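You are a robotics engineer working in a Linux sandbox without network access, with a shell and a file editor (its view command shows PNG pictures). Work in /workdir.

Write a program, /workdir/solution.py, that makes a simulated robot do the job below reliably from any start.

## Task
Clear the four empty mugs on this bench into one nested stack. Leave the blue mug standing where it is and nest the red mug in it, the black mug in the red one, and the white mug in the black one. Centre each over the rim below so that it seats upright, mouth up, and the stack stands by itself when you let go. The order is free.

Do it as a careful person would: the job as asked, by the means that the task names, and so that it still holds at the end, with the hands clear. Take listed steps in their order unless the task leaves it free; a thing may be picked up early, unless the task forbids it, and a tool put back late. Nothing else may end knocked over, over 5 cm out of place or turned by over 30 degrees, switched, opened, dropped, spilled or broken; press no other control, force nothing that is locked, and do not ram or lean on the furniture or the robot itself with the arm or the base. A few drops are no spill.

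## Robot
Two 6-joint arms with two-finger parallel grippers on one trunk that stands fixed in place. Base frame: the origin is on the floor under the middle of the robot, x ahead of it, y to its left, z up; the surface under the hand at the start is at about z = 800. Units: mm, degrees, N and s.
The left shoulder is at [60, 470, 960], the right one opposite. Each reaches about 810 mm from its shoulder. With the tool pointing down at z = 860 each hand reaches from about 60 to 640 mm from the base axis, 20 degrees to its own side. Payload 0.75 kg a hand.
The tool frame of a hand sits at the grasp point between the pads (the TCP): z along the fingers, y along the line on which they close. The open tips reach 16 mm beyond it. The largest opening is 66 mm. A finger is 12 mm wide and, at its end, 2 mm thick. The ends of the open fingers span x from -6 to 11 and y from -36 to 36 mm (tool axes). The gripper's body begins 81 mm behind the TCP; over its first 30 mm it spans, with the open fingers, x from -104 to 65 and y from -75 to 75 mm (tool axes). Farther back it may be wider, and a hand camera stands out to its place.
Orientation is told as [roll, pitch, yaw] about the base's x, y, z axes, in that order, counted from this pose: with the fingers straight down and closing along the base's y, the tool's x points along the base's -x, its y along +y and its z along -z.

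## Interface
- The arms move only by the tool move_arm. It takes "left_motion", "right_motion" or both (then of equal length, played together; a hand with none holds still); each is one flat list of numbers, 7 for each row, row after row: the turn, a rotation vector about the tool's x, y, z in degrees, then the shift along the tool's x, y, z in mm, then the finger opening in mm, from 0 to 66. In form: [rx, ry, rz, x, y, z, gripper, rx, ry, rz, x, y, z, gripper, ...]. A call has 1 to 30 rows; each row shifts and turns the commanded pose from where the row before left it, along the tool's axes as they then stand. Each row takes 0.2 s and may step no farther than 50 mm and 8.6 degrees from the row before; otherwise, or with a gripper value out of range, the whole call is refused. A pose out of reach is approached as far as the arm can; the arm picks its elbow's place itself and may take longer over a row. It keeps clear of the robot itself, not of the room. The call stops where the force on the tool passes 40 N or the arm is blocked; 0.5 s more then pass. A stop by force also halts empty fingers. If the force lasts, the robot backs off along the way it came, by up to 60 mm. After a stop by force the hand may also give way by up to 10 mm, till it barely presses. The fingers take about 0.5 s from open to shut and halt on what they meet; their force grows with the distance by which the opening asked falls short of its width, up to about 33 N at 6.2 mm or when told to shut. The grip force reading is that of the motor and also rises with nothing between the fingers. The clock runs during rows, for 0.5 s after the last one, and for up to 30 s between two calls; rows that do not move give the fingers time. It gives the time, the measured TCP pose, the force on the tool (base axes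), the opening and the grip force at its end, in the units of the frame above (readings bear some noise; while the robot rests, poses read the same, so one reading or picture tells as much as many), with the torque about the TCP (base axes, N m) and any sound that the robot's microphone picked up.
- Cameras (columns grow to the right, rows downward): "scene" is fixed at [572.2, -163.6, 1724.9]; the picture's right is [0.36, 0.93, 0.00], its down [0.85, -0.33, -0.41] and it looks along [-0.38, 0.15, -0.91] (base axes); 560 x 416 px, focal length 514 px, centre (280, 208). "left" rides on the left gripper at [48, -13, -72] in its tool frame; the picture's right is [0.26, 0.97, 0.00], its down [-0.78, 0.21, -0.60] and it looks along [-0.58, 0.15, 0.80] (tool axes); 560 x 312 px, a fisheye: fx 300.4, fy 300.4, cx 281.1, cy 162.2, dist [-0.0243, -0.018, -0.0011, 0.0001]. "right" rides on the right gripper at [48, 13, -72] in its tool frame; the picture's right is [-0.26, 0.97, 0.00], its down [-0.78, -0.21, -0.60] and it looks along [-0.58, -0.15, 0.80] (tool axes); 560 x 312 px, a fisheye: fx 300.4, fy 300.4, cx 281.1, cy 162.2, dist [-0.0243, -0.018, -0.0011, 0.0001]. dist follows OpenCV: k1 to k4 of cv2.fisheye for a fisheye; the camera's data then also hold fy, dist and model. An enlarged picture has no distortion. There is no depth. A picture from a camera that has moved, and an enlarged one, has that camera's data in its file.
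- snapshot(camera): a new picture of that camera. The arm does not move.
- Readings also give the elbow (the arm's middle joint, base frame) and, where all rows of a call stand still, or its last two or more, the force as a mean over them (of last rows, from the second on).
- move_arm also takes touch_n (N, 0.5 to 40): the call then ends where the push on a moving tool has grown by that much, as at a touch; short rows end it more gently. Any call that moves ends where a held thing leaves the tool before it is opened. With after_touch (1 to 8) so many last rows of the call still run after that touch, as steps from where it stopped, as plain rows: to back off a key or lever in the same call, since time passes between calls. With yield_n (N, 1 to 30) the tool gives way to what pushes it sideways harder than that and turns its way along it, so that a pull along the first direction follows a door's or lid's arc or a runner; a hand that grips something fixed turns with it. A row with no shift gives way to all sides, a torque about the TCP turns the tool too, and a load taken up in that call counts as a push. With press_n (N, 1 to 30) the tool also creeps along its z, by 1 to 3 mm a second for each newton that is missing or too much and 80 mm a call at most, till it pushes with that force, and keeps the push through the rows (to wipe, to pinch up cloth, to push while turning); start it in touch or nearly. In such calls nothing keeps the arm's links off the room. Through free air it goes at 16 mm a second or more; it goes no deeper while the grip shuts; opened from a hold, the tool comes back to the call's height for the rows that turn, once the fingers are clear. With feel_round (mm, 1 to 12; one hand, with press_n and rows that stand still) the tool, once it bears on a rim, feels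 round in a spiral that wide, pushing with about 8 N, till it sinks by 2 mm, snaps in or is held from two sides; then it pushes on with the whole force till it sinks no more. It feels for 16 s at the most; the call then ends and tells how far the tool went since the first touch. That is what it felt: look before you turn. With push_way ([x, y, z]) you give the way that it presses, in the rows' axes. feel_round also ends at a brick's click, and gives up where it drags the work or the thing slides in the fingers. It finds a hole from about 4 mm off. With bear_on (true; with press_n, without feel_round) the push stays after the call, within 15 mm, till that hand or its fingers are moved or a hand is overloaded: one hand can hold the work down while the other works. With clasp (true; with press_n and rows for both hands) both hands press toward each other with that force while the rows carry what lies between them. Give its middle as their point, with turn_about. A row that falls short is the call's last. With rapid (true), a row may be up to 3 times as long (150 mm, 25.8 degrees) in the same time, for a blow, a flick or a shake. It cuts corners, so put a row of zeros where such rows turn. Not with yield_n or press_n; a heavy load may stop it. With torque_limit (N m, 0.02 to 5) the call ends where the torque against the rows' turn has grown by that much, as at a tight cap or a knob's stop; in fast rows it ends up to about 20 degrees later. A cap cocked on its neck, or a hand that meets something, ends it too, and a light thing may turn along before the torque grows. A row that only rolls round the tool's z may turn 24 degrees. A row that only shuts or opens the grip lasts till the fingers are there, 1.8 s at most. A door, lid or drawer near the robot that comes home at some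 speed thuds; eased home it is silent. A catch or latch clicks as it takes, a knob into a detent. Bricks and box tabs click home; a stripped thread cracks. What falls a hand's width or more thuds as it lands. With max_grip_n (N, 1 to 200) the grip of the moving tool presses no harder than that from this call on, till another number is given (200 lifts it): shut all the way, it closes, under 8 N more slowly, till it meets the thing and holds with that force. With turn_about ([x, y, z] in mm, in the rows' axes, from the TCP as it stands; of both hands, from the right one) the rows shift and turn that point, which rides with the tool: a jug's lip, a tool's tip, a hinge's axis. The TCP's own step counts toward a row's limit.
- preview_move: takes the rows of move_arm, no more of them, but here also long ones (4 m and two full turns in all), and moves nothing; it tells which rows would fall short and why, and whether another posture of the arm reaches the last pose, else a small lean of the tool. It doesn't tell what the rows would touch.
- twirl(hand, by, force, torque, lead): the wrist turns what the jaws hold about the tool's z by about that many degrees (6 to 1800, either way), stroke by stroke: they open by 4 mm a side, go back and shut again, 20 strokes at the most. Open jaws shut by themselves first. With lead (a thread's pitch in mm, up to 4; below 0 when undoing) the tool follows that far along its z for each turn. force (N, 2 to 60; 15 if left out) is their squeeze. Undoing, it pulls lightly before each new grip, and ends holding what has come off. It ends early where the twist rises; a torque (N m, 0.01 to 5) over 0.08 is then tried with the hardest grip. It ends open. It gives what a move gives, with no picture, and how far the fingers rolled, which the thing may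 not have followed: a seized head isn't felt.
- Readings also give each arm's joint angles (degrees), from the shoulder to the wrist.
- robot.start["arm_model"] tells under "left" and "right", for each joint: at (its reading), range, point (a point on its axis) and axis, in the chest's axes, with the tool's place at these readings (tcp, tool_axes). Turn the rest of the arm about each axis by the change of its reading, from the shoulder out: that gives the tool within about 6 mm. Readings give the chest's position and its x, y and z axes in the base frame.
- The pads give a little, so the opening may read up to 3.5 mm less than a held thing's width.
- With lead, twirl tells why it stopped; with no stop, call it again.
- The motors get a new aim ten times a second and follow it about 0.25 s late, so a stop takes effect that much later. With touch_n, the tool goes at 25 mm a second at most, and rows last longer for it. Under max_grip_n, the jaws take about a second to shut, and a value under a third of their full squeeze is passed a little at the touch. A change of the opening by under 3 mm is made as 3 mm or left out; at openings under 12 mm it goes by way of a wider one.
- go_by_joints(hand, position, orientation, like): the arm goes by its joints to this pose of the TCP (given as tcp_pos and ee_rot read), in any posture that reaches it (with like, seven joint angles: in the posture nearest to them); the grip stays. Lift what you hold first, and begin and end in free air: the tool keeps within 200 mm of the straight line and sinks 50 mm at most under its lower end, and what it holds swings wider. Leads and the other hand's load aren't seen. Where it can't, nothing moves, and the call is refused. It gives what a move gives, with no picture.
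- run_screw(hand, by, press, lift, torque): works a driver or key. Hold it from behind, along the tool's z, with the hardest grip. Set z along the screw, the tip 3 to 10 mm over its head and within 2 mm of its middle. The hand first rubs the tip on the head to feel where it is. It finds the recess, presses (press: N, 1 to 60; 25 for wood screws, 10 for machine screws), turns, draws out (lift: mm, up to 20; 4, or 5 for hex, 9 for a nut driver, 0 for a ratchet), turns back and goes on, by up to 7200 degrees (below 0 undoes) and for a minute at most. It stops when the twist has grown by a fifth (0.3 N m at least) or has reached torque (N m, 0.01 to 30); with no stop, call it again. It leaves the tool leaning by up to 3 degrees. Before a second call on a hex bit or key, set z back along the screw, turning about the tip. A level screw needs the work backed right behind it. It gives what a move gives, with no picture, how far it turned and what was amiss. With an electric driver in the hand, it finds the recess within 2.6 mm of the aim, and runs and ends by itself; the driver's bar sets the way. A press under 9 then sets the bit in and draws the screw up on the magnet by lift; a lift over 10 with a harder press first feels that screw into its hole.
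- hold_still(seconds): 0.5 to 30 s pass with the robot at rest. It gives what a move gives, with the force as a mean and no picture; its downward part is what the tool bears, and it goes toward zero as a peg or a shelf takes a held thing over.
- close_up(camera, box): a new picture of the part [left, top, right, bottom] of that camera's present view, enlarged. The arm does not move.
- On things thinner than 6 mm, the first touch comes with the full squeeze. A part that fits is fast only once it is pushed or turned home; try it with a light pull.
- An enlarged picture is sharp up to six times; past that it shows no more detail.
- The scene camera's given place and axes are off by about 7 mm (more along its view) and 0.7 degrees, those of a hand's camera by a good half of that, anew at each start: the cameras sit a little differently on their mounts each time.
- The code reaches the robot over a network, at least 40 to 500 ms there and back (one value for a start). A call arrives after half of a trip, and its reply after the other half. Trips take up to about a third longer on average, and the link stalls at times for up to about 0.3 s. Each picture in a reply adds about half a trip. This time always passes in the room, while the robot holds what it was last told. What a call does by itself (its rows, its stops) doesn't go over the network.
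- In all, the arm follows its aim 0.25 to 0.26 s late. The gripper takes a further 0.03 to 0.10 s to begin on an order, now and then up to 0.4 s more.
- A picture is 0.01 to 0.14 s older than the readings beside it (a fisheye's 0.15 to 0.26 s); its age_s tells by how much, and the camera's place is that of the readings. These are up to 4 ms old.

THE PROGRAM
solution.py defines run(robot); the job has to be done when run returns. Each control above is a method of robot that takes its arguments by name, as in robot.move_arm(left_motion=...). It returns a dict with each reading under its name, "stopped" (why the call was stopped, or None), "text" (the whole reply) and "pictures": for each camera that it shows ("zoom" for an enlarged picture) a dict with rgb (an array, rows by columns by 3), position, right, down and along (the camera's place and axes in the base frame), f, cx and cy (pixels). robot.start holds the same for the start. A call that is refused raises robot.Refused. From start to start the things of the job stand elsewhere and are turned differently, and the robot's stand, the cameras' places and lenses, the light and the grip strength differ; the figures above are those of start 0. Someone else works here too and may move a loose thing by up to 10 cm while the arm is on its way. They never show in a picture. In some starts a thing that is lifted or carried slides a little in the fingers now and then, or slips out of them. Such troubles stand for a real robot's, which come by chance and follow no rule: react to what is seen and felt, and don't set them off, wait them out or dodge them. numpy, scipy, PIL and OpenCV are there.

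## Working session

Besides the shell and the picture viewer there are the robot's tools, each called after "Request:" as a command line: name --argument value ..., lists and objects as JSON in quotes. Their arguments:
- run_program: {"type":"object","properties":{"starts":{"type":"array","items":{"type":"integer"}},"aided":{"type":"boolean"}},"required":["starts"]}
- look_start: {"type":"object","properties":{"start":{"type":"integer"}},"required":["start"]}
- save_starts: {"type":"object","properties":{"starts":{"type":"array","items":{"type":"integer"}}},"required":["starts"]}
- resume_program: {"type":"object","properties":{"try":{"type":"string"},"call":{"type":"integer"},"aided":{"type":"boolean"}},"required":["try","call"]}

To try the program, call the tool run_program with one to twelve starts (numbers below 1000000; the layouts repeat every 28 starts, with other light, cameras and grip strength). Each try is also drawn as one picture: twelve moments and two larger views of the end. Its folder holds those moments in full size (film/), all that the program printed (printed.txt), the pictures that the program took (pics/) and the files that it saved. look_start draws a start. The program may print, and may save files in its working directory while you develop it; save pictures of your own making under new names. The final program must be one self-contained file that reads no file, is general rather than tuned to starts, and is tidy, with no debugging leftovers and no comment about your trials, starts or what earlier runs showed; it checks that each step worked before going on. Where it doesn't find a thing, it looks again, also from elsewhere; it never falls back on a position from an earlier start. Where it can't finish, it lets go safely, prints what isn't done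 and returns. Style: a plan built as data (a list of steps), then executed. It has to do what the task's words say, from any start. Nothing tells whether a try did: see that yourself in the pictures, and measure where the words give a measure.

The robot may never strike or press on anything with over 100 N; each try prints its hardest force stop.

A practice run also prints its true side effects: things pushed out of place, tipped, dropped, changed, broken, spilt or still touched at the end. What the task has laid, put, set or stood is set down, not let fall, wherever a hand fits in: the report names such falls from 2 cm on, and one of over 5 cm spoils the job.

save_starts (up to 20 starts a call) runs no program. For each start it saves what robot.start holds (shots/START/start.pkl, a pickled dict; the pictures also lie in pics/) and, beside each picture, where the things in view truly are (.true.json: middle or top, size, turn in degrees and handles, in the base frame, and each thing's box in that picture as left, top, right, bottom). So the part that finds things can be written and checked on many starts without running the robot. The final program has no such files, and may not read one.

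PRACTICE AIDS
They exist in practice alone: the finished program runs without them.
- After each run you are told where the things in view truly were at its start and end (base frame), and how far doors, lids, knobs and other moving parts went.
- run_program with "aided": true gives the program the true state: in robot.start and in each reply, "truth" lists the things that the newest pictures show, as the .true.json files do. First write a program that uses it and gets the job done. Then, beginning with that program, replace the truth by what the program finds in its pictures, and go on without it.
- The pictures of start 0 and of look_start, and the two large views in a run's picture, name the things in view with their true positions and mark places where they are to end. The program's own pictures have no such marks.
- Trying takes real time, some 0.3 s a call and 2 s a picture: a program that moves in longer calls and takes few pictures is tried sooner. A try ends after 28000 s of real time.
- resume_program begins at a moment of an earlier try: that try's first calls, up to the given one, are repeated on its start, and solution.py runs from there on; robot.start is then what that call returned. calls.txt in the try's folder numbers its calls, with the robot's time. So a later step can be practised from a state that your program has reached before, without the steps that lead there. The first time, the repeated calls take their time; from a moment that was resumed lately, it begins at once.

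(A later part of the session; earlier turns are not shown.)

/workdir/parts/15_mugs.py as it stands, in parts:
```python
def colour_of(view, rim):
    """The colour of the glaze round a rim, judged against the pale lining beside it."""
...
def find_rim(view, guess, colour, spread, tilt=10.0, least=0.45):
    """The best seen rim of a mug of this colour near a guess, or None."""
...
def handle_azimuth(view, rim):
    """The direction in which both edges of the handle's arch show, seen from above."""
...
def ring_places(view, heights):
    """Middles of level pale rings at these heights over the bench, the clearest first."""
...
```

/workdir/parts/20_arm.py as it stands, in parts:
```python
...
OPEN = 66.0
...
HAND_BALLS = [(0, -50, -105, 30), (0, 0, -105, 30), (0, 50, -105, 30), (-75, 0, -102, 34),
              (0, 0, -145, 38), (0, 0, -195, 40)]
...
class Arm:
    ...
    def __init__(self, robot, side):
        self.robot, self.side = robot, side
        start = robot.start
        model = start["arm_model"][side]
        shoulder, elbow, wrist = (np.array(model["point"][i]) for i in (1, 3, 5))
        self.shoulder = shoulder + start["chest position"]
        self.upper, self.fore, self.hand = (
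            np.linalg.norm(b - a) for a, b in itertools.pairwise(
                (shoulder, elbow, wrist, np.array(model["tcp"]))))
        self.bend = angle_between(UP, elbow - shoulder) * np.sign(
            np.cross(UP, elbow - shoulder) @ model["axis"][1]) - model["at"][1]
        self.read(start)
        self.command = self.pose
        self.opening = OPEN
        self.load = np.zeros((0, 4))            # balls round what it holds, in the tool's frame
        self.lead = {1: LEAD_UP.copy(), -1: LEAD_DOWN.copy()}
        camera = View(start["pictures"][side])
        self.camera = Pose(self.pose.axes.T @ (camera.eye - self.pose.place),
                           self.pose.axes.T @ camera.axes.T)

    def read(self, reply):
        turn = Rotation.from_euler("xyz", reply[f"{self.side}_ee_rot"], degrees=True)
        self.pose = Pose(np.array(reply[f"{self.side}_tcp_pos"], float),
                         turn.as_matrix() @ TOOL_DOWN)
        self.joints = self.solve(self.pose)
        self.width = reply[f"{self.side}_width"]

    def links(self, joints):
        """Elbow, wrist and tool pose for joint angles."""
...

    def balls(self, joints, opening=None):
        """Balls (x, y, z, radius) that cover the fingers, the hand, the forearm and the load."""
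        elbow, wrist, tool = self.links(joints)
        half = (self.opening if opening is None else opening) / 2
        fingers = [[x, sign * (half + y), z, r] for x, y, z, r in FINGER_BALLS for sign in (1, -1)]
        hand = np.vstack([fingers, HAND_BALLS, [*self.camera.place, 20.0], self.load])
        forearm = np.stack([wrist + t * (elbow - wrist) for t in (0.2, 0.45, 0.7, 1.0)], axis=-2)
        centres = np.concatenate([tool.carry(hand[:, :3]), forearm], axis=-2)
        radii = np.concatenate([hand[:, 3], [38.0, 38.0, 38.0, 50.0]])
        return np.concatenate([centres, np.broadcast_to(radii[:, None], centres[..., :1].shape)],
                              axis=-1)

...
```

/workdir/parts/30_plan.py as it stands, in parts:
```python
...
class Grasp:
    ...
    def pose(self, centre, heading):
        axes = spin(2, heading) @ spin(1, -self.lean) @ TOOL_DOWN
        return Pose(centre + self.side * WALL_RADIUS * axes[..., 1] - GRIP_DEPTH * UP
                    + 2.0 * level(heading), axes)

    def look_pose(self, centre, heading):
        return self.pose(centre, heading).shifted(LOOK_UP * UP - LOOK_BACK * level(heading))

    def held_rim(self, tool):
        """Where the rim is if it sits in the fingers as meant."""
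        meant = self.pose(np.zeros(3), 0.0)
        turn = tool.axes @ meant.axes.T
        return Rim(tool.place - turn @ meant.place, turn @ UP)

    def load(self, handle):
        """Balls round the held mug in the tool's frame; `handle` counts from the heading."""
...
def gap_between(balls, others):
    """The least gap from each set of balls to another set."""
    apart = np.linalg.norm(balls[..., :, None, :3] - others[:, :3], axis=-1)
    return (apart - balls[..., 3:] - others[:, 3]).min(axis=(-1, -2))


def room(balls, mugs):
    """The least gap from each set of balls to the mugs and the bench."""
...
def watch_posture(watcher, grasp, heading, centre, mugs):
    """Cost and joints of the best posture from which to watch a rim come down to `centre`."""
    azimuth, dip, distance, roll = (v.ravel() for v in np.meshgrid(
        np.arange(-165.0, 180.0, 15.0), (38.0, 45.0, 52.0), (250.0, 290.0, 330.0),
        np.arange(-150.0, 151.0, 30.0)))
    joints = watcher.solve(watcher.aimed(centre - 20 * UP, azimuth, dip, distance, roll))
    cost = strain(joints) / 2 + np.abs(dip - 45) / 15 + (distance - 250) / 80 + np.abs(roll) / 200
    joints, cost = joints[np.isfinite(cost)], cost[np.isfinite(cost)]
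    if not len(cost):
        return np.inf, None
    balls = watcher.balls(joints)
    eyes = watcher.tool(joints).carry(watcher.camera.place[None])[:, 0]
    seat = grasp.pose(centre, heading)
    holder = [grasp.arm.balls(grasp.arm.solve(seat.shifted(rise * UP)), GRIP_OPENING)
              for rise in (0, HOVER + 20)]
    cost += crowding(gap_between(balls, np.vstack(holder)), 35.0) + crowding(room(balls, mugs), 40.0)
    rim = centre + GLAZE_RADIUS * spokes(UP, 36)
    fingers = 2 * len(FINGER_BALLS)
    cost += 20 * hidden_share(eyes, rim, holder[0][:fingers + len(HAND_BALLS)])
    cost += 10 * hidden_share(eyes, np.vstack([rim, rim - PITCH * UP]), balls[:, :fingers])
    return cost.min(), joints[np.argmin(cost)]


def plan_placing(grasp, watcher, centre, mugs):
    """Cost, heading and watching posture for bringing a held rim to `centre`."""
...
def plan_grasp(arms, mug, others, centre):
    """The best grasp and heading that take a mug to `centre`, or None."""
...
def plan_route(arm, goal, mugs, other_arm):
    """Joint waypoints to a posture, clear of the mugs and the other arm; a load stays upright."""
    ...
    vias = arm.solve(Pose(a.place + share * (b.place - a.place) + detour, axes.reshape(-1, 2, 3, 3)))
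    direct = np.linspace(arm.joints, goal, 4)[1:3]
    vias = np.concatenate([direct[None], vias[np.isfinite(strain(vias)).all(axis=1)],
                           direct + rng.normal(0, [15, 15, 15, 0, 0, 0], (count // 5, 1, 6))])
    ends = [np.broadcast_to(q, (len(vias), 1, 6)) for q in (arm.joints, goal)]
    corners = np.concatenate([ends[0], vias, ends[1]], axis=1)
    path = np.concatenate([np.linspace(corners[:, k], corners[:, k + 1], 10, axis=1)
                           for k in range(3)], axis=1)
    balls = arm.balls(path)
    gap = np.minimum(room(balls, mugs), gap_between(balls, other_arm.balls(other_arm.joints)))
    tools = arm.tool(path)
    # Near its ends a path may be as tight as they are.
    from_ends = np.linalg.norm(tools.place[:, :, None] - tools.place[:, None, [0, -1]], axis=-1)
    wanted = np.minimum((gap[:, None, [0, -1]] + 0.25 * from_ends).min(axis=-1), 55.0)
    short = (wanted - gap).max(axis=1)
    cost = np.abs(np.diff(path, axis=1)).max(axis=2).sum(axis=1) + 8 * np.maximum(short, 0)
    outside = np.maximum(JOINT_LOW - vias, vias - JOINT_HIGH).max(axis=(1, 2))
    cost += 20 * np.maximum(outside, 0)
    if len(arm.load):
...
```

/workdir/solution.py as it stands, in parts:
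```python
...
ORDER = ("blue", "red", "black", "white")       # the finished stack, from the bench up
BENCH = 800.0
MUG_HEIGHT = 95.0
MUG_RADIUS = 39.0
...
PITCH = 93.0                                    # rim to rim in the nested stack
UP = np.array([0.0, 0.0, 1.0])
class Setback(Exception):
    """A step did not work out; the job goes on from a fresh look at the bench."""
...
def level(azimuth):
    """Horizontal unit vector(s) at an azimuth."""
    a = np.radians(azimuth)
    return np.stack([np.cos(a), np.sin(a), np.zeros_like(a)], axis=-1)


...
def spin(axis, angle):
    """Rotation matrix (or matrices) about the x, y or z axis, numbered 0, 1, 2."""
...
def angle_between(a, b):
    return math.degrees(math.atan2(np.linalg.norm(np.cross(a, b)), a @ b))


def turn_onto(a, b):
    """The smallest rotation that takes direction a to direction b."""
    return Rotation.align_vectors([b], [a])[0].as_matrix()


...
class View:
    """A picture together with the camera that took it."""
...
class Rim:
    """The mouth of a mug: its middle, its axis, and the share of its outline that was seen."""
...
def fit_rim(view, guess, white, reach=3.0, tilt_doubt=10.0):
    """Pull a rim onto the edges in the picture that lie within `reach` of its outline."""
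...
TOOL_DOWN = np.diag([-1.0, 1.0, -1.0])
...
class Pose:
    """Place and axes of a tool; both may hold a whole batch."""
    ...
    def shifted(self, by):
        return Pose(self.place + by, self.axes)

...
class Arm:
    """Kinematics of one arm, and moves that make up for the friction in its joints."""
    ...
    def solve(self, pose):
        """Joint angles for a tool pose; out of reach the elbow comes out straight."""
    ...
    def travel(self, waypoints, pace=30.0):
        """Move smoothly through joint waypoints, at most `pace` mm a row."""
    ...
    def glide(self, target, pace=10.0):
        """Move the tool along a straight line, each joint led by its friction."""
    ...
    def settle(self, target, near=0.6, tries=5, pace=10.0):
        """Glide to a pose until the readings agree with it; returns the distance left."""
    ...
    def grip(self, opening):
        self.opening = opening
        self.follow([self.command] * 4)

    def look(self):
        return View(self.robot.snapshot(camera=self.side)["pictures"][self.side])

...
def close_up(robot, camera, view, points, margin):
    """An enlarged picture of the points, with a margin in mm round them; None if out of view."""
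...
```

```bash
cd /workdir; cat > parts/40_job.py <<'EOF'
# ---------------------------------------------------------------- the job

LEVELS = BENCH + MUG_HEIGHT + PITCH * np.arange(len(ORDER))     # of the rims in the stack
PINCHED = (2.0, 14.0)                           # finger opening with a mug's wall in between


class Job:
    """What is known of the bench, and the steps of the plan; each checks its own outcome."""

    def __init__(self, robot):
        self.robot = robot
        self.arms = [Arm(robot, side) for side in ("left", "right")]
        self.mugs = {}                          # the standing mugs by colour
        self.grasp = self.heading = None
        self.held = None                        # the mug in the fingers, as it stood
        self.watch_view = self.base = self.top = None

    @property
    def holder(self):
        return self.grasp.arm

    @property
    def watcher(self):
        return self.other(self.holder)

    def other(self, arm):
        return self.arms[arm is self.arms[0]]

    def go(self, arm, joints, pace=45.0):
        arm.travel(plan_route(arm, joints, list(self.mugs.values()), self.other(arm)), pace)

    def park(self, arm):
        place = np.array([250.0, 1.1 * arm.shoulder[1], 1120.0])
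        if np.linalg.norm(arm.pose.place - place) > 40:
            self.go(arm, arm.solve(Pose(place, spin(1, -20.0) @ TOOL_DOWN)))

    def sight(self, arm, view, guess, colour, spread, tilt=10.0):
        """Measure a rim near a guess in an enlarged picture of a hand's camera; None if not seen."""
        zoom = close_up(self.robot, arm.side, view, guess.centre, MUG_RADIUS + spread + 12)
        return find_rim(zoom, guess, colour, spread, tilt)

    def survey(self):
        for arm in self.arms:
            self.park(arm)
        view = View(self.robot.snapshot(camera="scene")["pictures"]["scene"])
        found = {}
        for place in ring_places(view, LEVELS):
            if fit_rim(view, Rim(place, UP), False, tilt_doubt=3.0).seen < 0.5:
                continue
            zoom = close_up(self.robot, "scene", view, place - 20 * UP, 95.0)
            rim = fit_rim(zoom, Rim(place, UP), False, tilt_doubt=3.0)
            colour = colour_of(zoom, rim)
            rim = fit_rim(zoom, rim, colour == "white", tilt_doubt=3.0)
            height = LEVELS[np.argmin(np.abs(LEVELS - rim.centre[2]))]
            ray = rim.centre - zoom.eye
            centre = zoom.eye + ray * (height - zoom.eye[2]) / ray[2]
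            found.setdefault(colour, Mug(Rim(centre, UP), handle_azimuth(zoom, rim)))
        self.mugs.update(found)
        DBG("survey", self, found)

    def choose(self, colour, below):
        others = [mug for name, mug in self.mugs.items() if name != colour]
        choice = plan_grasp(self.arms, self.mugs[colour], others,
                            self.mugs[below].rim.centre + PITCH * UP)
        if choice is None:
            raise Setback("no grasp")
        self.grasp, self.heading = choice
        DBG("choose", self)

    def approach(self, colour):
        """Bring the open fingers over the rim, steered by the hand's own camera."""
        grasp, arm, rim = self.grasp, self.holder, self.mugs[colour].rim
        arm.opening = GRIP_OPENING
        self.go(arm, arm.solve(grasp.look_pose(rim.centre, self.heading)))
        centre, skew = rim.centre, np.eye(3)
        for spread in (35.0, 15.0, 15.0, 15.0):
            tcp = arm.pose.place
            guess = Rim(tcp + skew @ (centre - tcp), skew @ rim.axis)
            seen = self.sight(arm, arm.look(), guess, colour, spread)
            if seen is None:
                raise Setback(f"the {colour} mug is not where it was")
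            skew = turn_onto(rim.axis, seen.axis)
            centre = tcp + skew.T @ (seen.centre - tcp)
            wanted = grasp.look_pose(centre, self.heading)
            target = Pose(wanted.place, skew @ wanted.axes)
            DBG("approach", self, seen, centre, target)
            if np.linalg.norm(target.place - tcp) < 6 and angle_between(
                    target.axes[:, 2], arm.pose.axes[:, 2]) < 2:
                break
            arm.glide(target)
        wanted = grasp.pose(centre, self.heading)
        left = arm.settle(Pose(wanted.place, skew @ wanted.axes), near=1.5, tries=3)
        self.skew = skew
        DBG("down", self, left)

    def lift(self, colour):
        arm = self.holder
        arm.grip(0.0)
        DBG("shut", self)
        self.held = self.mugs.pop(colour)
        arm.load = self.grasp.load(self.held.handle - self.heading)
        self.check_hold(colour)
        arm.glide(arm.pose.shifted(LIFT * UP))
        self.check_hold(colour)
        DBG("lifted", self)

    def check_hold(self, colour):
        if not PINCHED[0] < self.holder.width < PINCHED[1]:
            raise Setback(f"the {colour} mug is not in the fingers")

    def watch(self, below):
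        rim = self.mugs[below].rim
        _, self.turned, posture = plan_placing(self.grasp, self.watcher, rim.centre + PITCH * UP,
                                               list(self.mugs.values()))
        self.go(self.watcher, posture)
        self.robot.hold_still(seconds=0.5)
        self.watch_view = self.watcher.look()
        seen = self.sight(self.watcher, self.watch_view, rim, below, 50.0)
        if seen is None:
            raise Setback(f"the {below} mug is not where it was")
        self.base = self.sight(self.watcher, self.watch_view, seen, below, 4.0, 2.0)
        DBG("watch", self, seen)

    def carry(self, colour, below):
        arm = self.holder
        over = self.grasp.pose(self.mugs[below].rim.centre + (PITCH + HOVER) * UP, self.turned)
        self.go(arm, arm.solve(over), 25.0)
        self.check_hold(colour)
        DBG("carried", self, over)

    def seat(self, colour):
        arm, base = self.holder, self.base
        upright = turn_onto(base.axis, UP)
        guess = Rim(base.centre + (PITCH + HOVER) * base.axis, base.axis)
        guess = self.sight(self.watcher, self.watch_view, guess, colour, 45.0, 15.0)
        last_gap, pressed = None, 0
        for k in range(20):
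            top = guess and self.sight(self.watcher, self.watch_view, guess, colour, 10.0, 5.0)
            if top is None:
                raise Setback(f"the {colour} mug is lost from sight")
            offset, axis = upright @ (top.foot - base.centre), upright @ top.axis
            gap = offset[2] + MUG_HEIGHT - PITCH
            error = np.linalg.norm(offset[:2]) + 0.7 * angle_between(axis, UP)
            DBG("seat", self, offset, axis, top)
            if last_gap is not None and gap < 5 and last_gap - gap < 0.3 * sink and sink > 1:
                pressed += 1
                if pressed == 2:
                    break
            goal = 22.0 if error > 8 else 10.0 if error > 3 else 6.0 if error > 1.5 and gap > 4 else max(gap - 4, -2.0) if gap < 8 else 5.0
            if goal < 0: goal = gap - 2.5
            sink, last_gap = gap - goal, gap
            turn = turn_onto(axis, UP)
            shift = np.array([-offset[0], -offset[1], -sink])
            foot = self.grasp.held_rim(arm.pose).centre - MUG_HEIGHT * axis
            arm.glide(Pose(foot + shift + turn @ (arm.pose.place - foot), turn @ arm.pose.axes), 4.0)
            self.check_hold(colour)
            guess = Rim(base.centre + (PITCH + goal) * base.axis, base.axis)
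        self.top = top

    def release(self, colour, below):
        arm = self.holder
        arm.grip(28.0)
        arm.load = np.zeros((0, 4))
        DBG("opened", self)
        arm.glide(arm.pose.shifted(LIFT * UP))
        self.mugs[colour] = Mug(Rim(self.mugs[below].rim.centre + PITCH * UP, UP),
                                self.held.handle + self.turned - self.heading)
        self.held = None

    def inspect(self, colour):
        top = self.sight(self.watcher, self.watch_view, self.top, colour, 15.0, 15.0)
        upright = turn_onto(self.base.axis, UP)
        if top: DBG("seat", self, upright @ (top.foot - self.base.centre), upright @ top.axis, top)


def run(robot):
    job = Job(robot)
    for below, colour in itertools.pairwise(ORDER):
        job.survey()
        job.choose(colour, below)
        job.approach(colour)
        job.lift(colour)
        job.watch(below)
        job.carry(colour, below)
        job.seat(colour)
        job.release(colour, below)
        job.inspect(colour)
    job.survey()
EOF
cat > dev/hook.py <<'EOF'


# ===== dev hook
import pickle as _pk, sys as _sys, builtins as _bi
np.set_printoptions(precision=1,suppress=True,linewidth=200)
class _Rec:
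    def __init__(s,robot):
        s._r=robot;s.start=robot.start;s.Refused=robot.Refused;s.log=[('start',{},robot.start)];s.truth=robot.start.get('truth');s.t=0;s.n=0;s.last=robot.start
    def note(s,tag,**kw): s.log.append(('note:'+tag,kw,None))
    def __getattr__(s,name):
        def call(**kw):
            r=getattr(s._r,name)(**kw);s.n+=1
            if r.get('truth'): s.truth=r['truth']
            if 'time_s' in r: s.t=r['time_s']
            if 'left_ft_force' in r: s.last=r
            s.log.append((name,kw,{k:v for k,v in r.items()}));return r
        return call
    def mugs(s):
        return [(np.array(t['centre'])-19*level(t['yaw'])+[0,0,47.6],t['yaw'],t['tilt']) for t in (s.truth or []) if t['name']=='mug']
_out=open('dbg.txt','w')
def P(*a): _bi.print('%3d %5.1f'%(REC.n,REC.t),*a,file=_out,flush=True)
def _tr(): return ' T:'+' '.join('(%d %d %d t%d)'%(*m[0],m[2]) for m in REC.mugs())
def DBG(tag,job,*a):
    REC.note(tag)
    h=job.grasp.arm if job.grasp else None
    st='' if h is None else 'tcp %s w%.1f F%s'%(h.pose.place,h.width,np.array(REC.last[h.side+'_ft_force']).round())
    if tag=='survey': P(tag,{c:(m.rim.centre.round().tolist(),m.handle) for c,m in a[0].items()},_tr())
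    elif tag=='choose': P(tag,h.side,job.grasp.lean,job.grasp.side,job.heading)
    elif tag=='approach': P(tag,'seen%.2f'%a[0].seen,'skew',np.degrees(a[0].axis[:2]),'centre',a[1],'move',a[2].place-h.pose.place,_tr())
    elif tag=='watch': P(tag,'seen%.2f %.2f'%(a[0].seen,job.base.seen),a[0].centre,job.base.centre,np.degrees(a[0].axis[:2]),np.degrees(job.base.axis[:2]))
    elif tag=='seat': P(tag,'off',a[0],'tilt',np.degrees(a[1][:2]),'seen%.2f'%a[2].seen,st,_tr())
    elif tag=='carried': P(tag,'err',h.pose.place-a[0].place,st)
    else: P(tag,*a,st)
_run=run
def run(robot):
    global REC
    REC=_Rec(robot)
    try: _run(REC)
    finally:
        for n,k,r in REC.log:
            if r:
                for p in r.get('pictures',{}).values():
                    if 'rgb' in p: p['jpg']=cv2.imencode('.png',p.pop('rgb'))[1]
        _pk.dump(REC.log,open('log.pkl','wb'))
EOF
cat > dev/build.sh <<'EOF'
#!/bin/bash
cd /workdir; cat parts/*.py dev/hook.py > solution.py; python3 -m py_compile solution.py
EOF
chmod +x dev/build.sh; dev/build.sh
```

```text
(no output)
```

Request:
run_program --starts '[0]' --aided true

```text
start 0: the program crashed; ended at 32 s after 22 calls; force stops 0; side effects: mug0 is still touched; picture: runs/007_start0/film.png
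truly, at the start (base frame, mm): mug middle [371.0, 93.0, 847.0], turned 118.0 degrees; mug middle [321.0, -98.0, 847.0], turned -125.0 degrees; mug middle [473.0, -83.0, 847.0], turned 122.0 degrees; mug middle [302.0, -249.0, 847.0], turned 161.0 degrees; blue second plug middle [552.0, 108.0, 807.0], turned 0.0 degrees; rehearsal cassette middle [557.0, -250.0, 805.0], turned -89.0 degrees; blue patch lead middle [590.0, -37.0, 804.0]; session bench purple drawer middle [406.0, -80.0, 678.0], slid to 0.0 (shut 0.0, open 340.0); old drive middle [607.0, -410.0, 873.0], turned -90.0 degrees; blue first plug middle [627.0, 118.0, 807.0], turned 0.0 degrees
truly, at the end (base frame, mm): mug middle [371.0, 81.0, 889.0], turned 126.0 degrees; mug middle [321.0, -98.0, 847.0], turned -125.0 degrees; mug middle [473.0, -83.0, 847.0], turned 122.0 degrees; mug middle [302.0, -249.0, 847.0], turned 161.0 degrees; blue second plug middle [552.0, 108.0, 807.0], turned 0.0 degrees; blue patch lead middle [590.0, -37.0, 804.0]; blue first plug middle [627.0, 118.0, 807.0], turned 0.0 degrees; session bench purple drawer middle [406.0, -80.0, 678.0], slid to 0.0 (shut 0.0, open 340.0); red second plug middle [682.0, 108.0, 807.0], turned 0.0 degrees; rehearsal cassette middle [557.0, -250.0, 805.0], turned -89.0 degrees; red patch lead middle [720.0, -36.0, 804.0]; microphone lead middle [589.0, 331.0, 805.0]; red first plug middle [757.0, 118.0, 807.0], turned 0.0 degrees; blank cassette middle [647.0, -260.0, 805.0], turned -86.0 degrees; green preamp end plug middle [537.0, 502.0, 810.0], turned 0.0 degrees; lead tester test button middle [823.0, -10.0, 862.0], slid to -0.0 (shut 0.0, open 3.0)
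truly, parts that move: session bench purple drawer slides from 0 (shut) to 340 (open) mm: 0 at the start, 0 to 0 on the way, 0 at the end; lead tester test button slides from 0 (shut) to 3 (open) mm: -0 at the start, -0 to -0 on the way, -0 at the end
Traceback (most recent call last):
  File "solution.py", line 969, in run
    try: _run(REC)
         ~~~~^^^^^
  File "solution.py", line 926, in run
    job.watch(below)
    ~~~~~~~~~^^^^^^^
  File "solution.py", line 858, in watch
    self.go(self.watcher, posture)
    ~~~~~~~^^^^^^^^^^^^^^^^^^^^^^^
  File "solution.py", line 773, in go
    arm.travel(plan_route(arm, joints, list(self.mugs.values()), self.other(arm)), pace)
               ~~~~~~~~~~^^^^^^^^^^^^^^^^^^^^^^^^^^^^^^^^^^^^^^^^^^^^^^^^^^^^^^^^
  File "solution.py", line 711, in plan_route
    a, b = arm.pose, arm.tool(goal)
                     ~~~~~~~~^^^^^^
  File "solution.py", line 424, in tool
    return self.links(joints)[2]
           ~~~~~~~~~~^^^^^^^^
  File "solution.py", line 415, in links
    waist, lift, fold, roll, pitch, twist = np.moveaxis(joints, -1, 0)
                                            ~~~~~~~~~~~^^^^^^^^^^^^^^^
numpy.exceptions.AxisError: source: axis -1 is out of bounds for array of dimension 0
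```

```bash
cd /workdir; cat runs/007_start0/dbg.txt; ls runs/007_start0 runs/007_start0/pics; cat runs/007_start0/calls.txt | cut -c1-150
```

```text
  8   7.9 survey {'red': ([391.0, 70.0, 895.0], 118.0), 'blue': ([343.0, -89.0, 895.0], 236.0), 'black': ([492.0, -103.0, 895.0], 122.0), 'white': ([331.0, -260.0, 895.0], 162.0)}  T:(379 76 894 t0) (331 -82 894 t0) (483 -99 894 t0) (319 -255 894 t0)
  8   7.9 choose right 25.0 -1 30.0
 11  18.3 approach seen0.83 skew [ 0.4 -2.8] centre [378.4  72.1 899. ] move [-13.4   0.8   2.8]  T:(379 76 894 t0) (331 -82 894 t0) (483 -99 894 t0) (319 -255 894 t0)
 14  20.4 approach seen0.76 skew [ 0.5 -2.6] centre [378.7  71.8 899.3] move [-4.5  1.7 12.9]  T:(379 76 894 t0) (331 -82 894 t0) (483 -99 894 t0) (319 -255 894 t0)
 17  22.3 approach seen0.82 skew [ 0.6 -2.7] centre [378.4  71.4 899. ] move [-0.1 -1.5  0.6]  T:(379 76 894 t0) (331 -82 894 t0) (483 -99 894 t0) (319 -255 894 t0)
 20  27.8 down 0.958946413686844 tcp [399.4  39.  886.5] w35.9 F[12. 21. -2.]
 21  29.5 shut tcp [399.1  39.1 887.7] w5.9 F[ 7. 14.  1.]
 22  31.7 lifted tcp [399.3  38.9 929.5] w5.9 F[ -1.  -1. -12.]
runs/007_start0:
calls.txt
dbg.txt
film
film.png
log.pkl
pics
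printed.txt
solution.py

runs/007_start0/pics:
000_left.json
000_left.png
000_right.json
000_right.png
000_scene.json
000_scene.png
004_scene.json
004_scene.png
005_zoom.json
005_zoom.png
006_zoom.json
006_zoom.png
007_zoom.json
007_zoom.png
008_zoom.json
008_zoom.png
009_zoom.json
009_zoom.png
012_right.json
012_right.png
013_zoom.json
013_zoom.png
015_right.json
015_right.png
016_zoom.json
016_zoom.png
018_right.json
018_right.png
019_zoom.json
019_zoom.png
1 4.4 s move_arm
2 7.9 s move_arm
3 8.1 s snapshot
4 8.5 s close_up
5 8.8 s close_up
6 9.2 s close_up
7 9.4 s close_up
8 9.8 s close_up
9 18.3 s move_arm
10 18.5 s snapshot
11 18.7 s close_up
12 20.4 s move_arm
13 20.6 s snapshot
14 20.8 s close_up
15 22.3 s move_arm
16 22.5 s snapshot
17 22.7 s close_up
18 25.5 s move_arm
19 26.7 s move_arm
20 27.8 s move_arm
21 29.5 s move_arm
22 31.7 s move_arm
```

View /workdir/runs/007_start0/film.png

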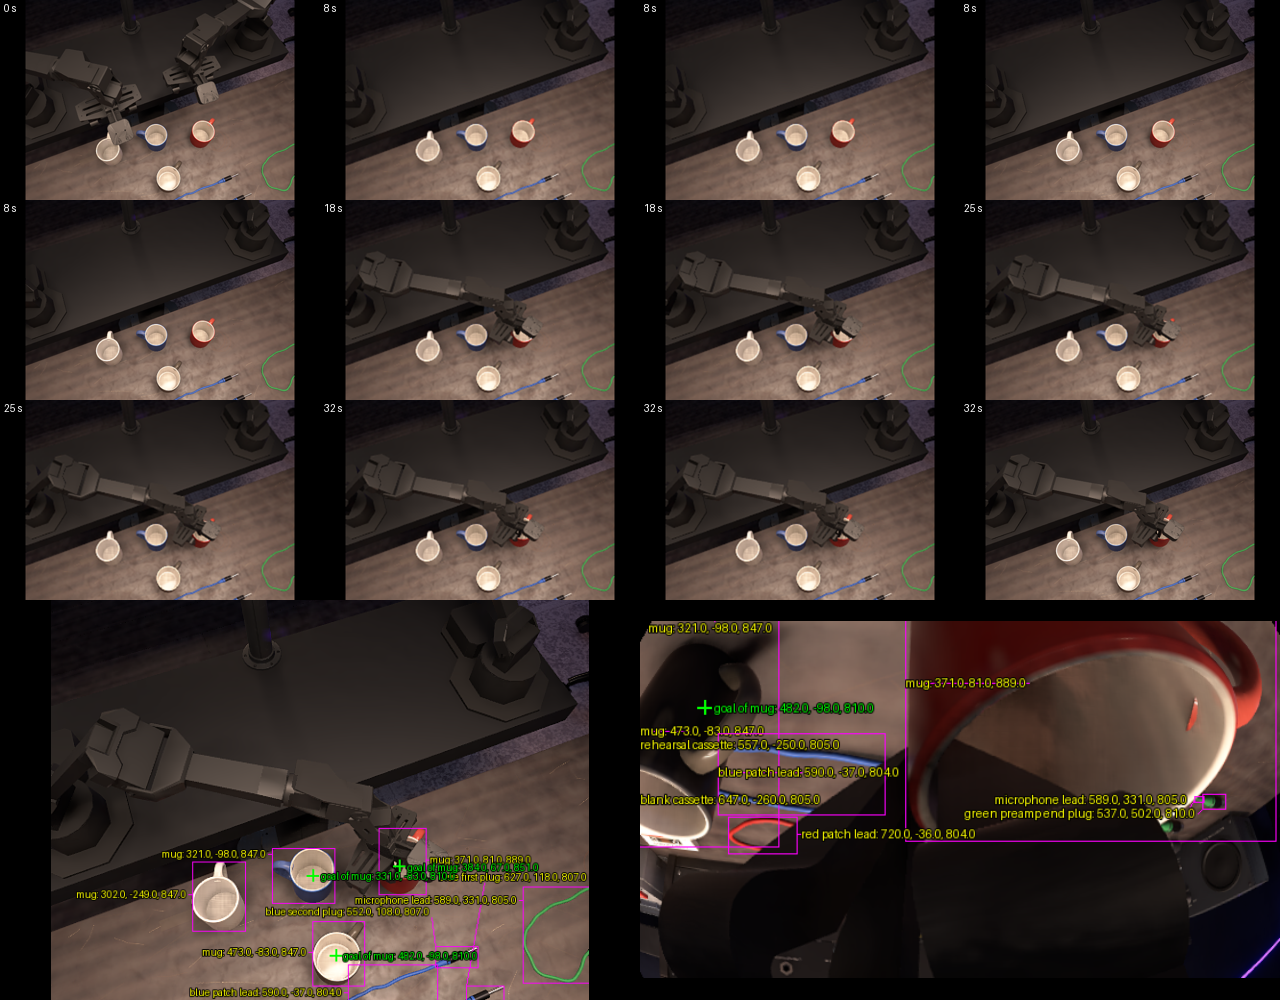

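```bash
cd /workdir; python3 - <<'EOF'
import re
p='parts/20_arm.py';s=open(p).read()
s=s.replace('''    def balls(self, joints, opening=None):
        """Balls (x, y, z, radius) that cover the fingers, the hand, the forearm and the load."""
        elbow, wrist, tool = self.links(joints)
        half = (self.opening if opening is None else opening) / 2
        fingers = [[x, sign * (half + y), z, r] for x, y, z, r in FINGER_BALLS for sign in (1, -1)]
        hand = np.vstack([fingers, HAND_BALLS, [*self.camera.place, 20.0], self.load])
''','''    def balls(self, joints, opening, load=()):
        """Balls (x, y, z, radius) that cover the fingers, the hand, a load and the forearm."""
        elbow, wrist, tool = self.links(joints)
        fingers = [(x, sign * (opening / 2 + y), z, r)
                   for x, y, z, r in FINGER_BALLS for sign in (1, -1)]
        hand = np.array([*fingers, *HAND_BALLS, (*self.camera.place, 20.0), *load])
''')
s=s.replace("self.load = np.zeros((0, 4))            # balls","self.load = ()                          # balls")
open(p,'w').write(s)
p='parts/30_plan.py';s=open(p).read()
s=s.replace("balls = watcher.balls(joints)\n","balls = watcher.balls(joints, OPEN)\n")
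s=s.replace('''    balls = arm.balls(path)
    gap = np.minimum(room(balls, mugs), gap_between(balls, other_arm.balls(other_arm.joints)))
''','''    balls = arm.balls(path, arm.opening, arm.load)
    other_balls = other_arm.balls(other_arm.joints, other_arm.opening, other_arm.load)
    gap = np.minimum(room(balls, mugs), gap_between(balls, other_balls))
''')
open(p,'w').write(s)
p='parts/40_job.py';s=open(p).read()
s=s.replace("arm.load = np.zeros((0, 4))","arm.load = ()")
open(p,'w').write(s)
EOF
dev/build.sh
```

```text
(no output)
```

Request:
run_program --starts '[0]' --aided true

```text
start 0: the program ran to its end; ended at 206 s after 139 calls; force stops 0; side effects: none; picture: runs/008_start0/film.png
truly, at the start (base frame, mm): mug middle [371.0, 93.0, 847.0], turned 118.0 degrees; mug middle [321.0, -98.0, 847.0], turned -125.0 degrees; mug middle [473.0, -83.0, 847.0], turned 122.0 degrees; mug middle [302.0, -249.0, 847.0], turned 161.0 degrees; blue second plug middle [552.0, 108.0, 807.0], turned 0.0 degrees; rehearsal cassette middle [557.0, -250.0, 805.0], turned -89.0 degrees; blue patch lead middle [590.0, -37.0, 804.0]; session bench purple drawer middle [406.0, -80.0, 678.0], slid to 0.0 (shut 0.0, open 340.0); old drive middle [607.0, -410.0, 873.0], turned -90.0 degrees; blue first plug middle [627.0, 118.0, 807.0], turned 0.0 degrees
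truly, at the end (base frame, mm): mug middle [312.0, -78.0, 938.0], turned 164.0 degrees; mug middle [320.0, -97.0, 847.0], turned -126.0 degrees; mug middle [311.0, -74.0, 1030.0], turned 128.0 degrees; mug middle [311.0, -78.0, 1121.0], turned 95.0 degrees; red foam windscreen middle [552.0, -525.0, 835.0]; old drive middle [607.0, -410.0, 873.0], turned -90.0 degrees
truly, parts that move: session bench purple drawer slides from 0 (shut) to 340 (open) mm: 0 at the start, 0 to 0 on the way, 0 at the end; lead tester test button slides from 0 (shut) to 3 (open) mm: -0 at the start, -0 to -0 on the way, -0 at the end; lead tester power switch turns from 0 (shut) to 50 (open) degrees: -0 at the start, -0 to -0 on the way, -0 at the end
```

```bash
cd /workdir; cat runs/008_start0/dbg.txt
```

```text
  8   8.0 survey {'red': ([391.0, 70.0, 895.0], 118.0), 'blue': ([343.0, -89.0, 895.0], 236.0), 'black': ([492.0, -103.0, 895.0], 122.0), 'white': ([331.0, -260.0, 895.0], 162.0)}  T:(379 76 894 t0) (331 -82 894 t0) (483 -99 894 t0) (319 -255 894 t0)
  8   8.0 choose right 25.0 -1 30.0
 11  18.7 approach seen0.83 skew [ 0.3 -2.8] centre [378.3  72.1 899.1] move [-13.8   1.2   3.4]  T:(379 76 894 t0) (331 -82 894 t0) (483 -99 894 t0) (319 -255 894 t0)
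 14  20.8 approach seen0.75 skew [ 0.5 -2.6] centre [378.6  71.7 899.3] move [-2.6  0.3 14.1]  T:(379 76 894 t0) (331 -82 894 t0) (483 -99 894 t0) (319 -255 894 t0)
 17  22.8 approach seen0.81 skew [ 0.6 -2.6] centre [378.5  71.1 899.2] move [ 8.1 -2.9  0.4]  T:(379 76 894 t0) (331 -82 894 t0) (483 -99 894 t0) (319 -255 894 t0)
 20  24.7 approach seen0.83 skew [ 0.6 -2.7] centre [378.2  71.2 899.2] move [ 1.6 -1.1 -0.5]  T:(379 76 894 t0) (331 -82 894 t0) (483 -99 894 t0) (319 -255 894 t0)
 22  28.9 down 1.460083696554727 tcp [400.   40.2 886.7] w35.9 F[13. 22. -1.]
 23  30.6 shut tcp [398.8  40.8 887.1] w5.9 F[11. 22.  0.]
 24  32.9 lifted tcp [398.5  41.  926.5] w5.9 F[  2.   4. -10.]
 29  38.3 watch seen1.00 1.00 [327.6 -83.5 903.6] [327.6 -83.4 903.9] [3.5 0.6] [3.5 0.6]
 30  43.5 carried err [-0.9 -0.5 -1.5] tcp [ 377.8 -100.1 1019.5] w5.9 F[2. 2. 5.]
 32  43.5 seat off [ 16.5 -11.3  33.5] tilt [-1.7  0.5] seen0.74 tcp [ 377.8 -100.1 1019.5] w5.9 F[2. 2. 5.]  T:(345 -93 1024 t2) (331 -82 894 t0) (483 -99 894 t0) (319 -255 894 t0)
 34  46.7 seat off [ 0.2 -0.8 19.7] tilt [-0.4  0.1] seen0.73 tcp [ 364.1  -90.3 1004.8] w5.9 F[3. 1. 3.]  T:(331 -83 1011 t1) (331 -82 894 t0) (483 -99 894 t0) (319 -255 894 t0)
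 36  48.8 seat off [-0.9  0.7  3.7] tilt [ 0.2 -0.1] seen0.72 tcp [363.8 -88.9 988.3] w5.9 F[0. 2. 5.]  T:(330 -81 995 t1) (331 -82 894 t0) (483 -99 894 t0) (319 -255 894 t0)
 38  50.3 seat off [-0.4  0.8 -0.6] tilt [ 0.2 -0.1] seen0.73 tcp [364.2 -89.  984.2] w5.5 F[1. 3. 4.]  T:(330 -81 991 t1) (331 -82 894 t0) (483 -99 894 t0) (319 -255 894 t0)
 40  51.8 seat off [ 0.3 -1.5 -5.2] tilt [0.  0.4] seen0.72 tcp [364.6 -90.5 980.2] w5.5 F[-5. -6. -3.]  T:(331 -83 986 t0) (331 -82 895 t0) (483 -99 894 t0) (319 -255 894 t0)
 42  53.2 seat off [ 1.6  0.1 -5.5] tilt [-0.2 -0. ] seen0.71 tcp [365.7 -89.  979.9] w5.5 F[3. 1. 9.]  T:(332 -82 986 t1) (331 -81 895 t1) (483 -99 894 t0) (319 -255 894 t0)
 44  54.6 seat off [ 1.7  1.  -5.3] tilt [ 0.4 -0.3] seen0.72 tcp [366.6 -89.1 979.3] w5.5 F[ 8.  5. 13.]  T:(333 -81 986 t1) (332 -81 895 t1) (483 -99 894 t0) (319 -255 894 t0)
 45  56.6 opened tcp [364.3 -88.4 978.2] w27.8 F[2. 1. 6.]
 47  58.9 seat off [ 2.8 -0.3 -5.9] tilt [-3.6 -2. ] seen0.99 tcp [ 362.   -88.8 1036.6] w27.8 F[ -0.  -1. -10.]  T:(330 -84 985 t5) (331 -81 894 t0) (483 -99 894 t0) (319 -255 894 t0)
 54  67.9 survey {'red': ([338.0, -91.0, 988.0], 164.0), 'black': ([492.0, -103.0, 895.0], 122.0), 'white': ([331.0, -260.0, 895.0], 162.0)}  T:(330 -84 985 t5) (331 -81 894 t0) (483 -99 894 t0) (319 -255 894 t0)
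 54  67.9 choose right 15.0 -1 20.0
 57  75.8 approach seen0.76 skew [-0.3 -2.5] centre [ 481.  -103.9  899.7] move [-8.6 -1.7  6.1]  T:(330 -84 985 t5) (331 -81 894 t0) (483 -99 894 t0) (319 -255 894 t0)
 60  77.8 approach seen0.76 skew [-0.2 -2.3] centre [ 480.9 -104.2  899.9] move [ 0.9 -5.9 11.2]  T:(330 -84 985 t5) (331 -81 894 t0) (483 -99 894 t0) (319 -255 894 t0)
 63  79.7 approach seen0.78 skew [-0.  -2.3] centre [ 481.1 -104.7  899.4] move [ 2.2 -3.7 -0.6]  T:(330 -84 985 t5) (331 -81 894 t0) (483 -99 894 t0) (319 -255 894 t0)
 65  83.9 down 0.9640133278580931 tcp [ 496.5 -138.8  887.4] w35.5 F[17. 14. -2.]
 66  85.6 shut tcp [ 496.4 -138.6  887.6] w3.7 F[16. 13.  0.]
 67  87.9 lifted tcp [ 496.2 -140.1  933.2] w3.7 F[ -1.  -1. -11.]
 73  98.8 watch seen0.99 0.94 [319.9 -83.3 986. ] [320.  -83.1 986.4] [-0.9 -1.6] [-1.  -1.6]
 74 105.9 carried err [-0.9  0.1 -6.4] tcp [ 351.6 -125.7 1107.6] w3.7 F[2. 1. 5.]
 76 105.9 seat off [ 13.7 -10.5  32.3] tilt [4.8 4. ] seen0.79 tcp [ 351.6 -125.7 1107.6] w3.7 F[2. 1. 5.]  T:(330 -84 985 t5) (331 -81 894 t0) (338 -97 1113 t1) (319 -255 894 t0)
 78 109.2 seat off [-0.6 -2.  29.2] tilt [-0.6 -0.4] seen0.81 tcp [ 329.6 -122.7 1102.2] w3.7 F[10. 16.  7.]  T:(330 -84 985 t5) (331 -81 894 t0) (320 -91 1110 t6) (319 -255 894 t0)
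 80 111.9 seat off [-0.2 -0.7  3.2] tilt [-0.5 -0.1] seen0.81 tcp [ 332.3 -119.6 1076.7] w3.7 F[0. 2. 5.]  T:(330 -84 985 t5) (331 -81 894 t0) (323 -89 1084 t5) (319 -255 894 t0)
 82 113.5 seat off [-0.9 -0.5 -3.7] tilt [0.2 0.3] seen0.81 tcp [ 332.6 -118.9 1070. ] w3.7 F[-6. -7. -5.]  T:(330 -83 985 t5) (331 -81 894 t0) (323 -88 1077 t5) (319 -255 894 t0)
 84 114.9 seat off [-0.6 -0.2 -4.1] tilt [ 0.1 -0. ] seen0.81 tcp [ 332.6 -119.1 1069.5] w3.7 F[ 9. 16.  5.]  T:(330 -83 985 t5) (331 -81 894 t0) (323 -88 1077 t5) (319 -255 894 t0)
 86 116.3 seat off [ 1.1  2.2 -4. ] tilt [-0.4 -0.8] seen0.81 tcp [ 334.1 -117.7 1069.4] w3.7 F[2. 3. 7.]  T:(331 -82 985 t4) (332 -81 895 t0) (324 -86 1077 t6) (319 -255 894 t0)
 87 118.2 opened tcp [ 333.8 -118.1 1069. ] w27.8 F[0. 1. 3.]
 89 120.5 seat off [-0.7 -0.1 -4.2] tilt [-1.3 -1.5] seen1.00 tcp [ 334.  -119.1 1121.8] w27.8 F[-10. -13. -12.]  T:(330 -83 985 t5) (331 -81 894 t0) (322 -88 1077 t7) (319 -255 894 t0)
 96 134.5 survey {'black': ([329.0, -96.0, 1081.0], 128.0), 'white': ([331.0, -260.0, 895.0], 162.0)}  T:(330 -83 985 t5) (331 -81 894 t0) (322 -88 1077 t7) (319 -255 894 t0)
 96 134.5 choose right 35.0 -1 120.0
 99 143.7 approach seen0.77 skew [ 0.6 -0.3] centre [ 327.9 -254.6  897.7] move [-4.4  8.7  4.6]  T:(330 -83 985 t5) (331 -81 894 t0) (322 -88 1077 t7) (319 -255 894 t0)
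102 145.6 approach seen0.77 skew [ 0.6 -0.2] centre [ 327.3 -254.6  897.8] move [-1.3  0.8  0.2]  T:(330 -83 985 t5) (331 -81 894 t0) (322 -88 1077 t7) (319 -255 894 t0)
105 151.2 down 4.847051445870562 tcp [ 355.9 -231.9  882.7] w35.5 F[ 6.  5. -4.]
106 153.0 shut tcp [ 356.  -232.3  883.1] w7.4 F[6. 4. 0.]
107 155.3 lifted tcp [ 357.9 -232.5  930.3] w7.4 F[  0.   2. -13.]
113 166.9 watch seen1.00 0.99 [ 311.7  -87.7 1070. ] [ 311.7  -87.5 1070.3] [-2.  -2.8] [-1.9 -2.7]
114 174.2 carried err [-1.5 -1.  -3.9] tcp [ 357.4 -120.  1203.1] w7.4 F[-10. -13. -15.]
116 174.2 seat off [ 16.5 -10.3  41. ] tilt [4.3 4.8] seen0.74 tcp [ 357.4 -120.  1203.1] w7.4 F[-10. -13. -15.]  T:(330 -83 985 t5) (331 -81 894 t0) (322 -88 1077 t7) (329 -105 1211 t2)
118 177.8 seat off [-1.7 -2.1 19.9] tilt [0.2 0. ] seen0.75 tcp [ 335.3 -116.5 1182.2] w7.4 F[11. 12.  8.]  T:(330 -83 985 t5) (331 -81 894 t0) (322 -88 1077 t7) (309 -98 1190 t6)
120 179.8 seat off [-1.1 -0.6  3. ] tilt [-0.1  0. ] seen0.75 tcp [ 336.7 -114.  1165.9] w7.4 F[10. 13.  8.]  T:(330 -83 985 t5) (331 -81 894 t0) (322 -88 1077 t7) (311 -96 1173 t7)
122 181.4 seat off [ 1.3 -0.8 -1. ] tilt [-0.4  0.1] seen0.74 tcp [ 339.2 -114.2 1161.9] w7.4 F[1. 2. 6.]  T:(330 -83 985 t5) (331 -81 894 t0) (323 -88 1077 t7) (314 -96 1169 t7)
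124 182.8 seat off [ 1.4  0.3 -2. ] tilt [-0.4 -0.1] seen0.74 tcp [ 339.2 -113.4 1161.1] w7.4 F[-1.  1.  7.]  T:(330 -83 985 t5) (331 -81 894 t0) (323 -88 1077 t7) (314 -95 1169 t7)
126 184.2 seat off [ 0.1 -0.4 -2.1] tilt [-0.3 -0.2] seen0.74 tcp [ 338.2 -114.3 1161. ] w7.4 F[ 9. 12.  6.]  T:(330 -83 985 t5) (331 -81 894 t0) (322 -88 1077 t7) (313 -96 1168 t7)
128 185.5 seat off [-0.1  0.  -2.1] tilt [-0.2 -0.4] seen0.74 tcp [ 338.1 -114.4 1160.7] w7.4 F[-2. -2.  4.]  T:(330 -83 985 t5) (331 -81 894 t0) (322 -88 1077 t7) (312 -96 1168 t7)
129 187.5 opened tcp [ 337.8 -113.1 1158.2] w28.5 F[-0. -2.  2.]
131 189.8 seat off [-0.2  0.3 -2. ] tilt [-0.1 -0.6] seen0.86 tcp [ 337.5 -112.7 1207.2] w28.5 F[ -8. -11. -13.]  T:(330 -83 985 t5) (331 -81 894 t0) (322 -88 1077 t7) (312 -96 1168 t7)
139 204.5 survey {'white': ([321.0, -104.0, 1174.0], 96.0), 'black': ([330.0, -97.0, 1081.0], 114.0)}  T:(330 -83 985 t5) (331 -81 894 t0) (322 -88 1077 t7) (312 -96 1168 t7)
```

View /workdir/runs/008_start0/film.png

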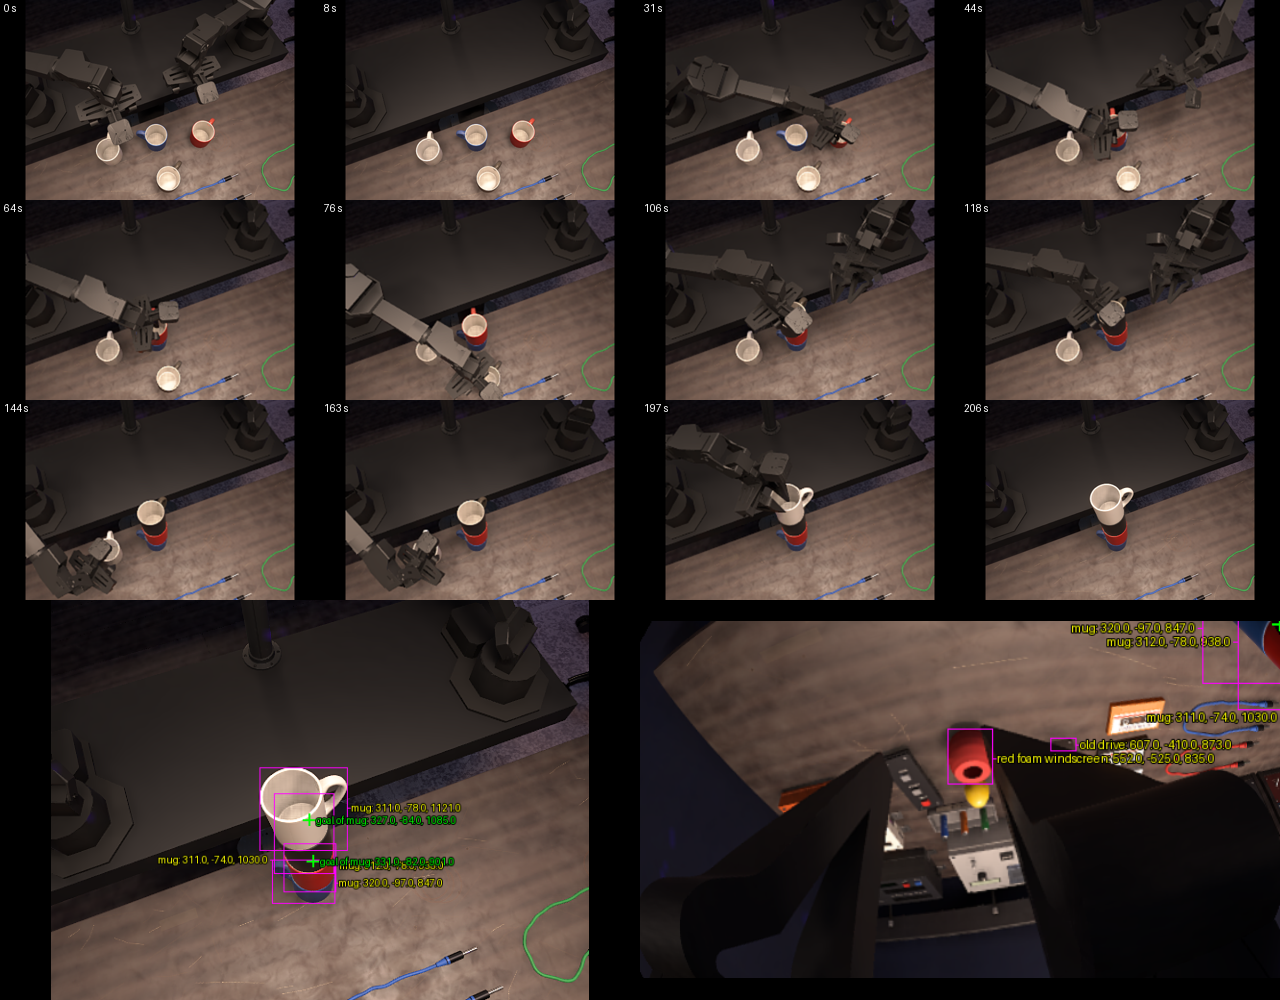

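```bash
cd /workdir
cat > /tmp/exp.py <<'EOF'
def run(robot):
    def T(tag,r):
        t=[t for t in robot.snapshot(camera='left')['truth'] if t['name']=='mug']
        print(tag,r['right_tcp_pos'],r['right_width'],[round(x) for x in r['right_ft_force']],[(x['centre'],x['tilt']) for x in t[:2]])
    T('start',robot.hold_still(seconds=0.5))
    for o in (8,12,20,28):
        T('open%d'%o,robot.move_arm(right_motion=[0,0,0,0,0,0,o]*3))
    T('wait',robot.hold_still(seconds=5))
EOF
cp /tmp/exp.py solution.py
```

```text
(no output)
```

Request:
resume_program --try "008_start0" --call 44 --aided true

```text
start 0: the program ran to its end; ended at 69 s after 12 calls; force stops 0; side effects: none; picture: runs/009_start0/film.png
truly, at the start (base frame, mm): mug middle [371.0, 93.0, 847.0], turned 118.0 degrees; mug middle [321.0, -98.0, 847.0], turned -125.0 degrees; mug middle [473.0, -83.0, 847.0], turned 122.0 degrees; mug middle [302.0, -249.0, 847.0], turned 161.0 degrees; blue second plug middle [552.0, 108.0, 807.0], turned 0.0 degrees; rehearsal cassette middle [557.0, -250.0, 805.0], turned -89.0 degrees; blue patch lead middle [590.0, -37.0, 804.0]; session bench purple drawer middle [406.0, -80.0, 678.0], slid to 0.0 (shut 0.0, open 340.0); old drive middle [607.0, -410.0, 873.0], turned -90.0 degrees; blue first plug middle [627.0, 118.0, 807.0], turned 0.0 degrees
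truly, at the end (base frame, mm): mug middle [313.0, -78.0, 938.0], turned 163.0 degrees; mug middle [320.0, -97.0, 847.0], turned -126.0 degrees; mug middle [473.0, -83.0, 847.0], turned 122.0 degrees; mug middle [302.0, -249.0, 847.0], turned 161.0 degrees; blue patch lead middle [590.0, -37.0, 804.0]; session bench purple drawer middle [406.0, -80.0, 678.0], slid to 0.0 (shut 0.0, open 340.0); rehearsal cassette middle [557.0, -250.0, 805.0], turned -89.0 degrees; blue second plug middle [552.0, 108.0, 807.0], turned 0.0 degrees; blank cassette middle [647.0, -260.0, 805.0], turned -86.0 degrees; blue first plug middle [627.0, 118.0, 807.0], turned 0.0 degrees; red patch lead middle [720.0, -36.0, 804.0]; red second plug middle [682.0, 108.0, 807.0], turned 0.0 degrees; old drive middle [607.0, -410.0, 873.0], turned -90.0 degrees; demo cassette middle [737.0, -250.0, 805.0], turned -89.0 degrees
truly, parts that move: session bench purple drawer slides from 0 (shut) to 340 (open) mm: 0 at the start, 0 to 0 on the way, 0 at the end; lead tester test button slides from 0 (shut) to 3 (open) mm: -0 at the start, -0 to -0 on the way, -0 at the end
start [366.4, -88.9, 979.3] 5.5 [8, 4, 12] [([314.0, -76.0, 939.0], 1), ([321.0, -96.0, 848.0], 1)]
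open8 [364.2, -88.0, 978.1] 7.4 [1, 0, 5] [([313.0, -78.0, 938.0], 4), ([320.0, -97.0, 847.0], 0)]
open12 [363.9, -88.1, 977.6] 12.6 [2, 0, 4] [([313.0, -78.0, 938.0], 4), ([320.0, -97.0, 847.0], 0)]
open20 [363.8, -88.1, 976.9] 20.4 [-3, -6, 0] [([313.0, -78.0, 938.0], 4), ([320.0, -97.0, 847.0], 0)]
open28 [363.7, -88.0, 976.4] 28.5 [-3, -6, 0] [([313.0, -78.0, 938.0], 4), ([320.0, -97.0, 847.0], 0)]
wait [363.2, -87.8, 975.8] 28.5 [-4, -4, 2] [([313.0, -78.0, 938.0], 4), ([320.0, -97.0, 847.0], 0)]
```

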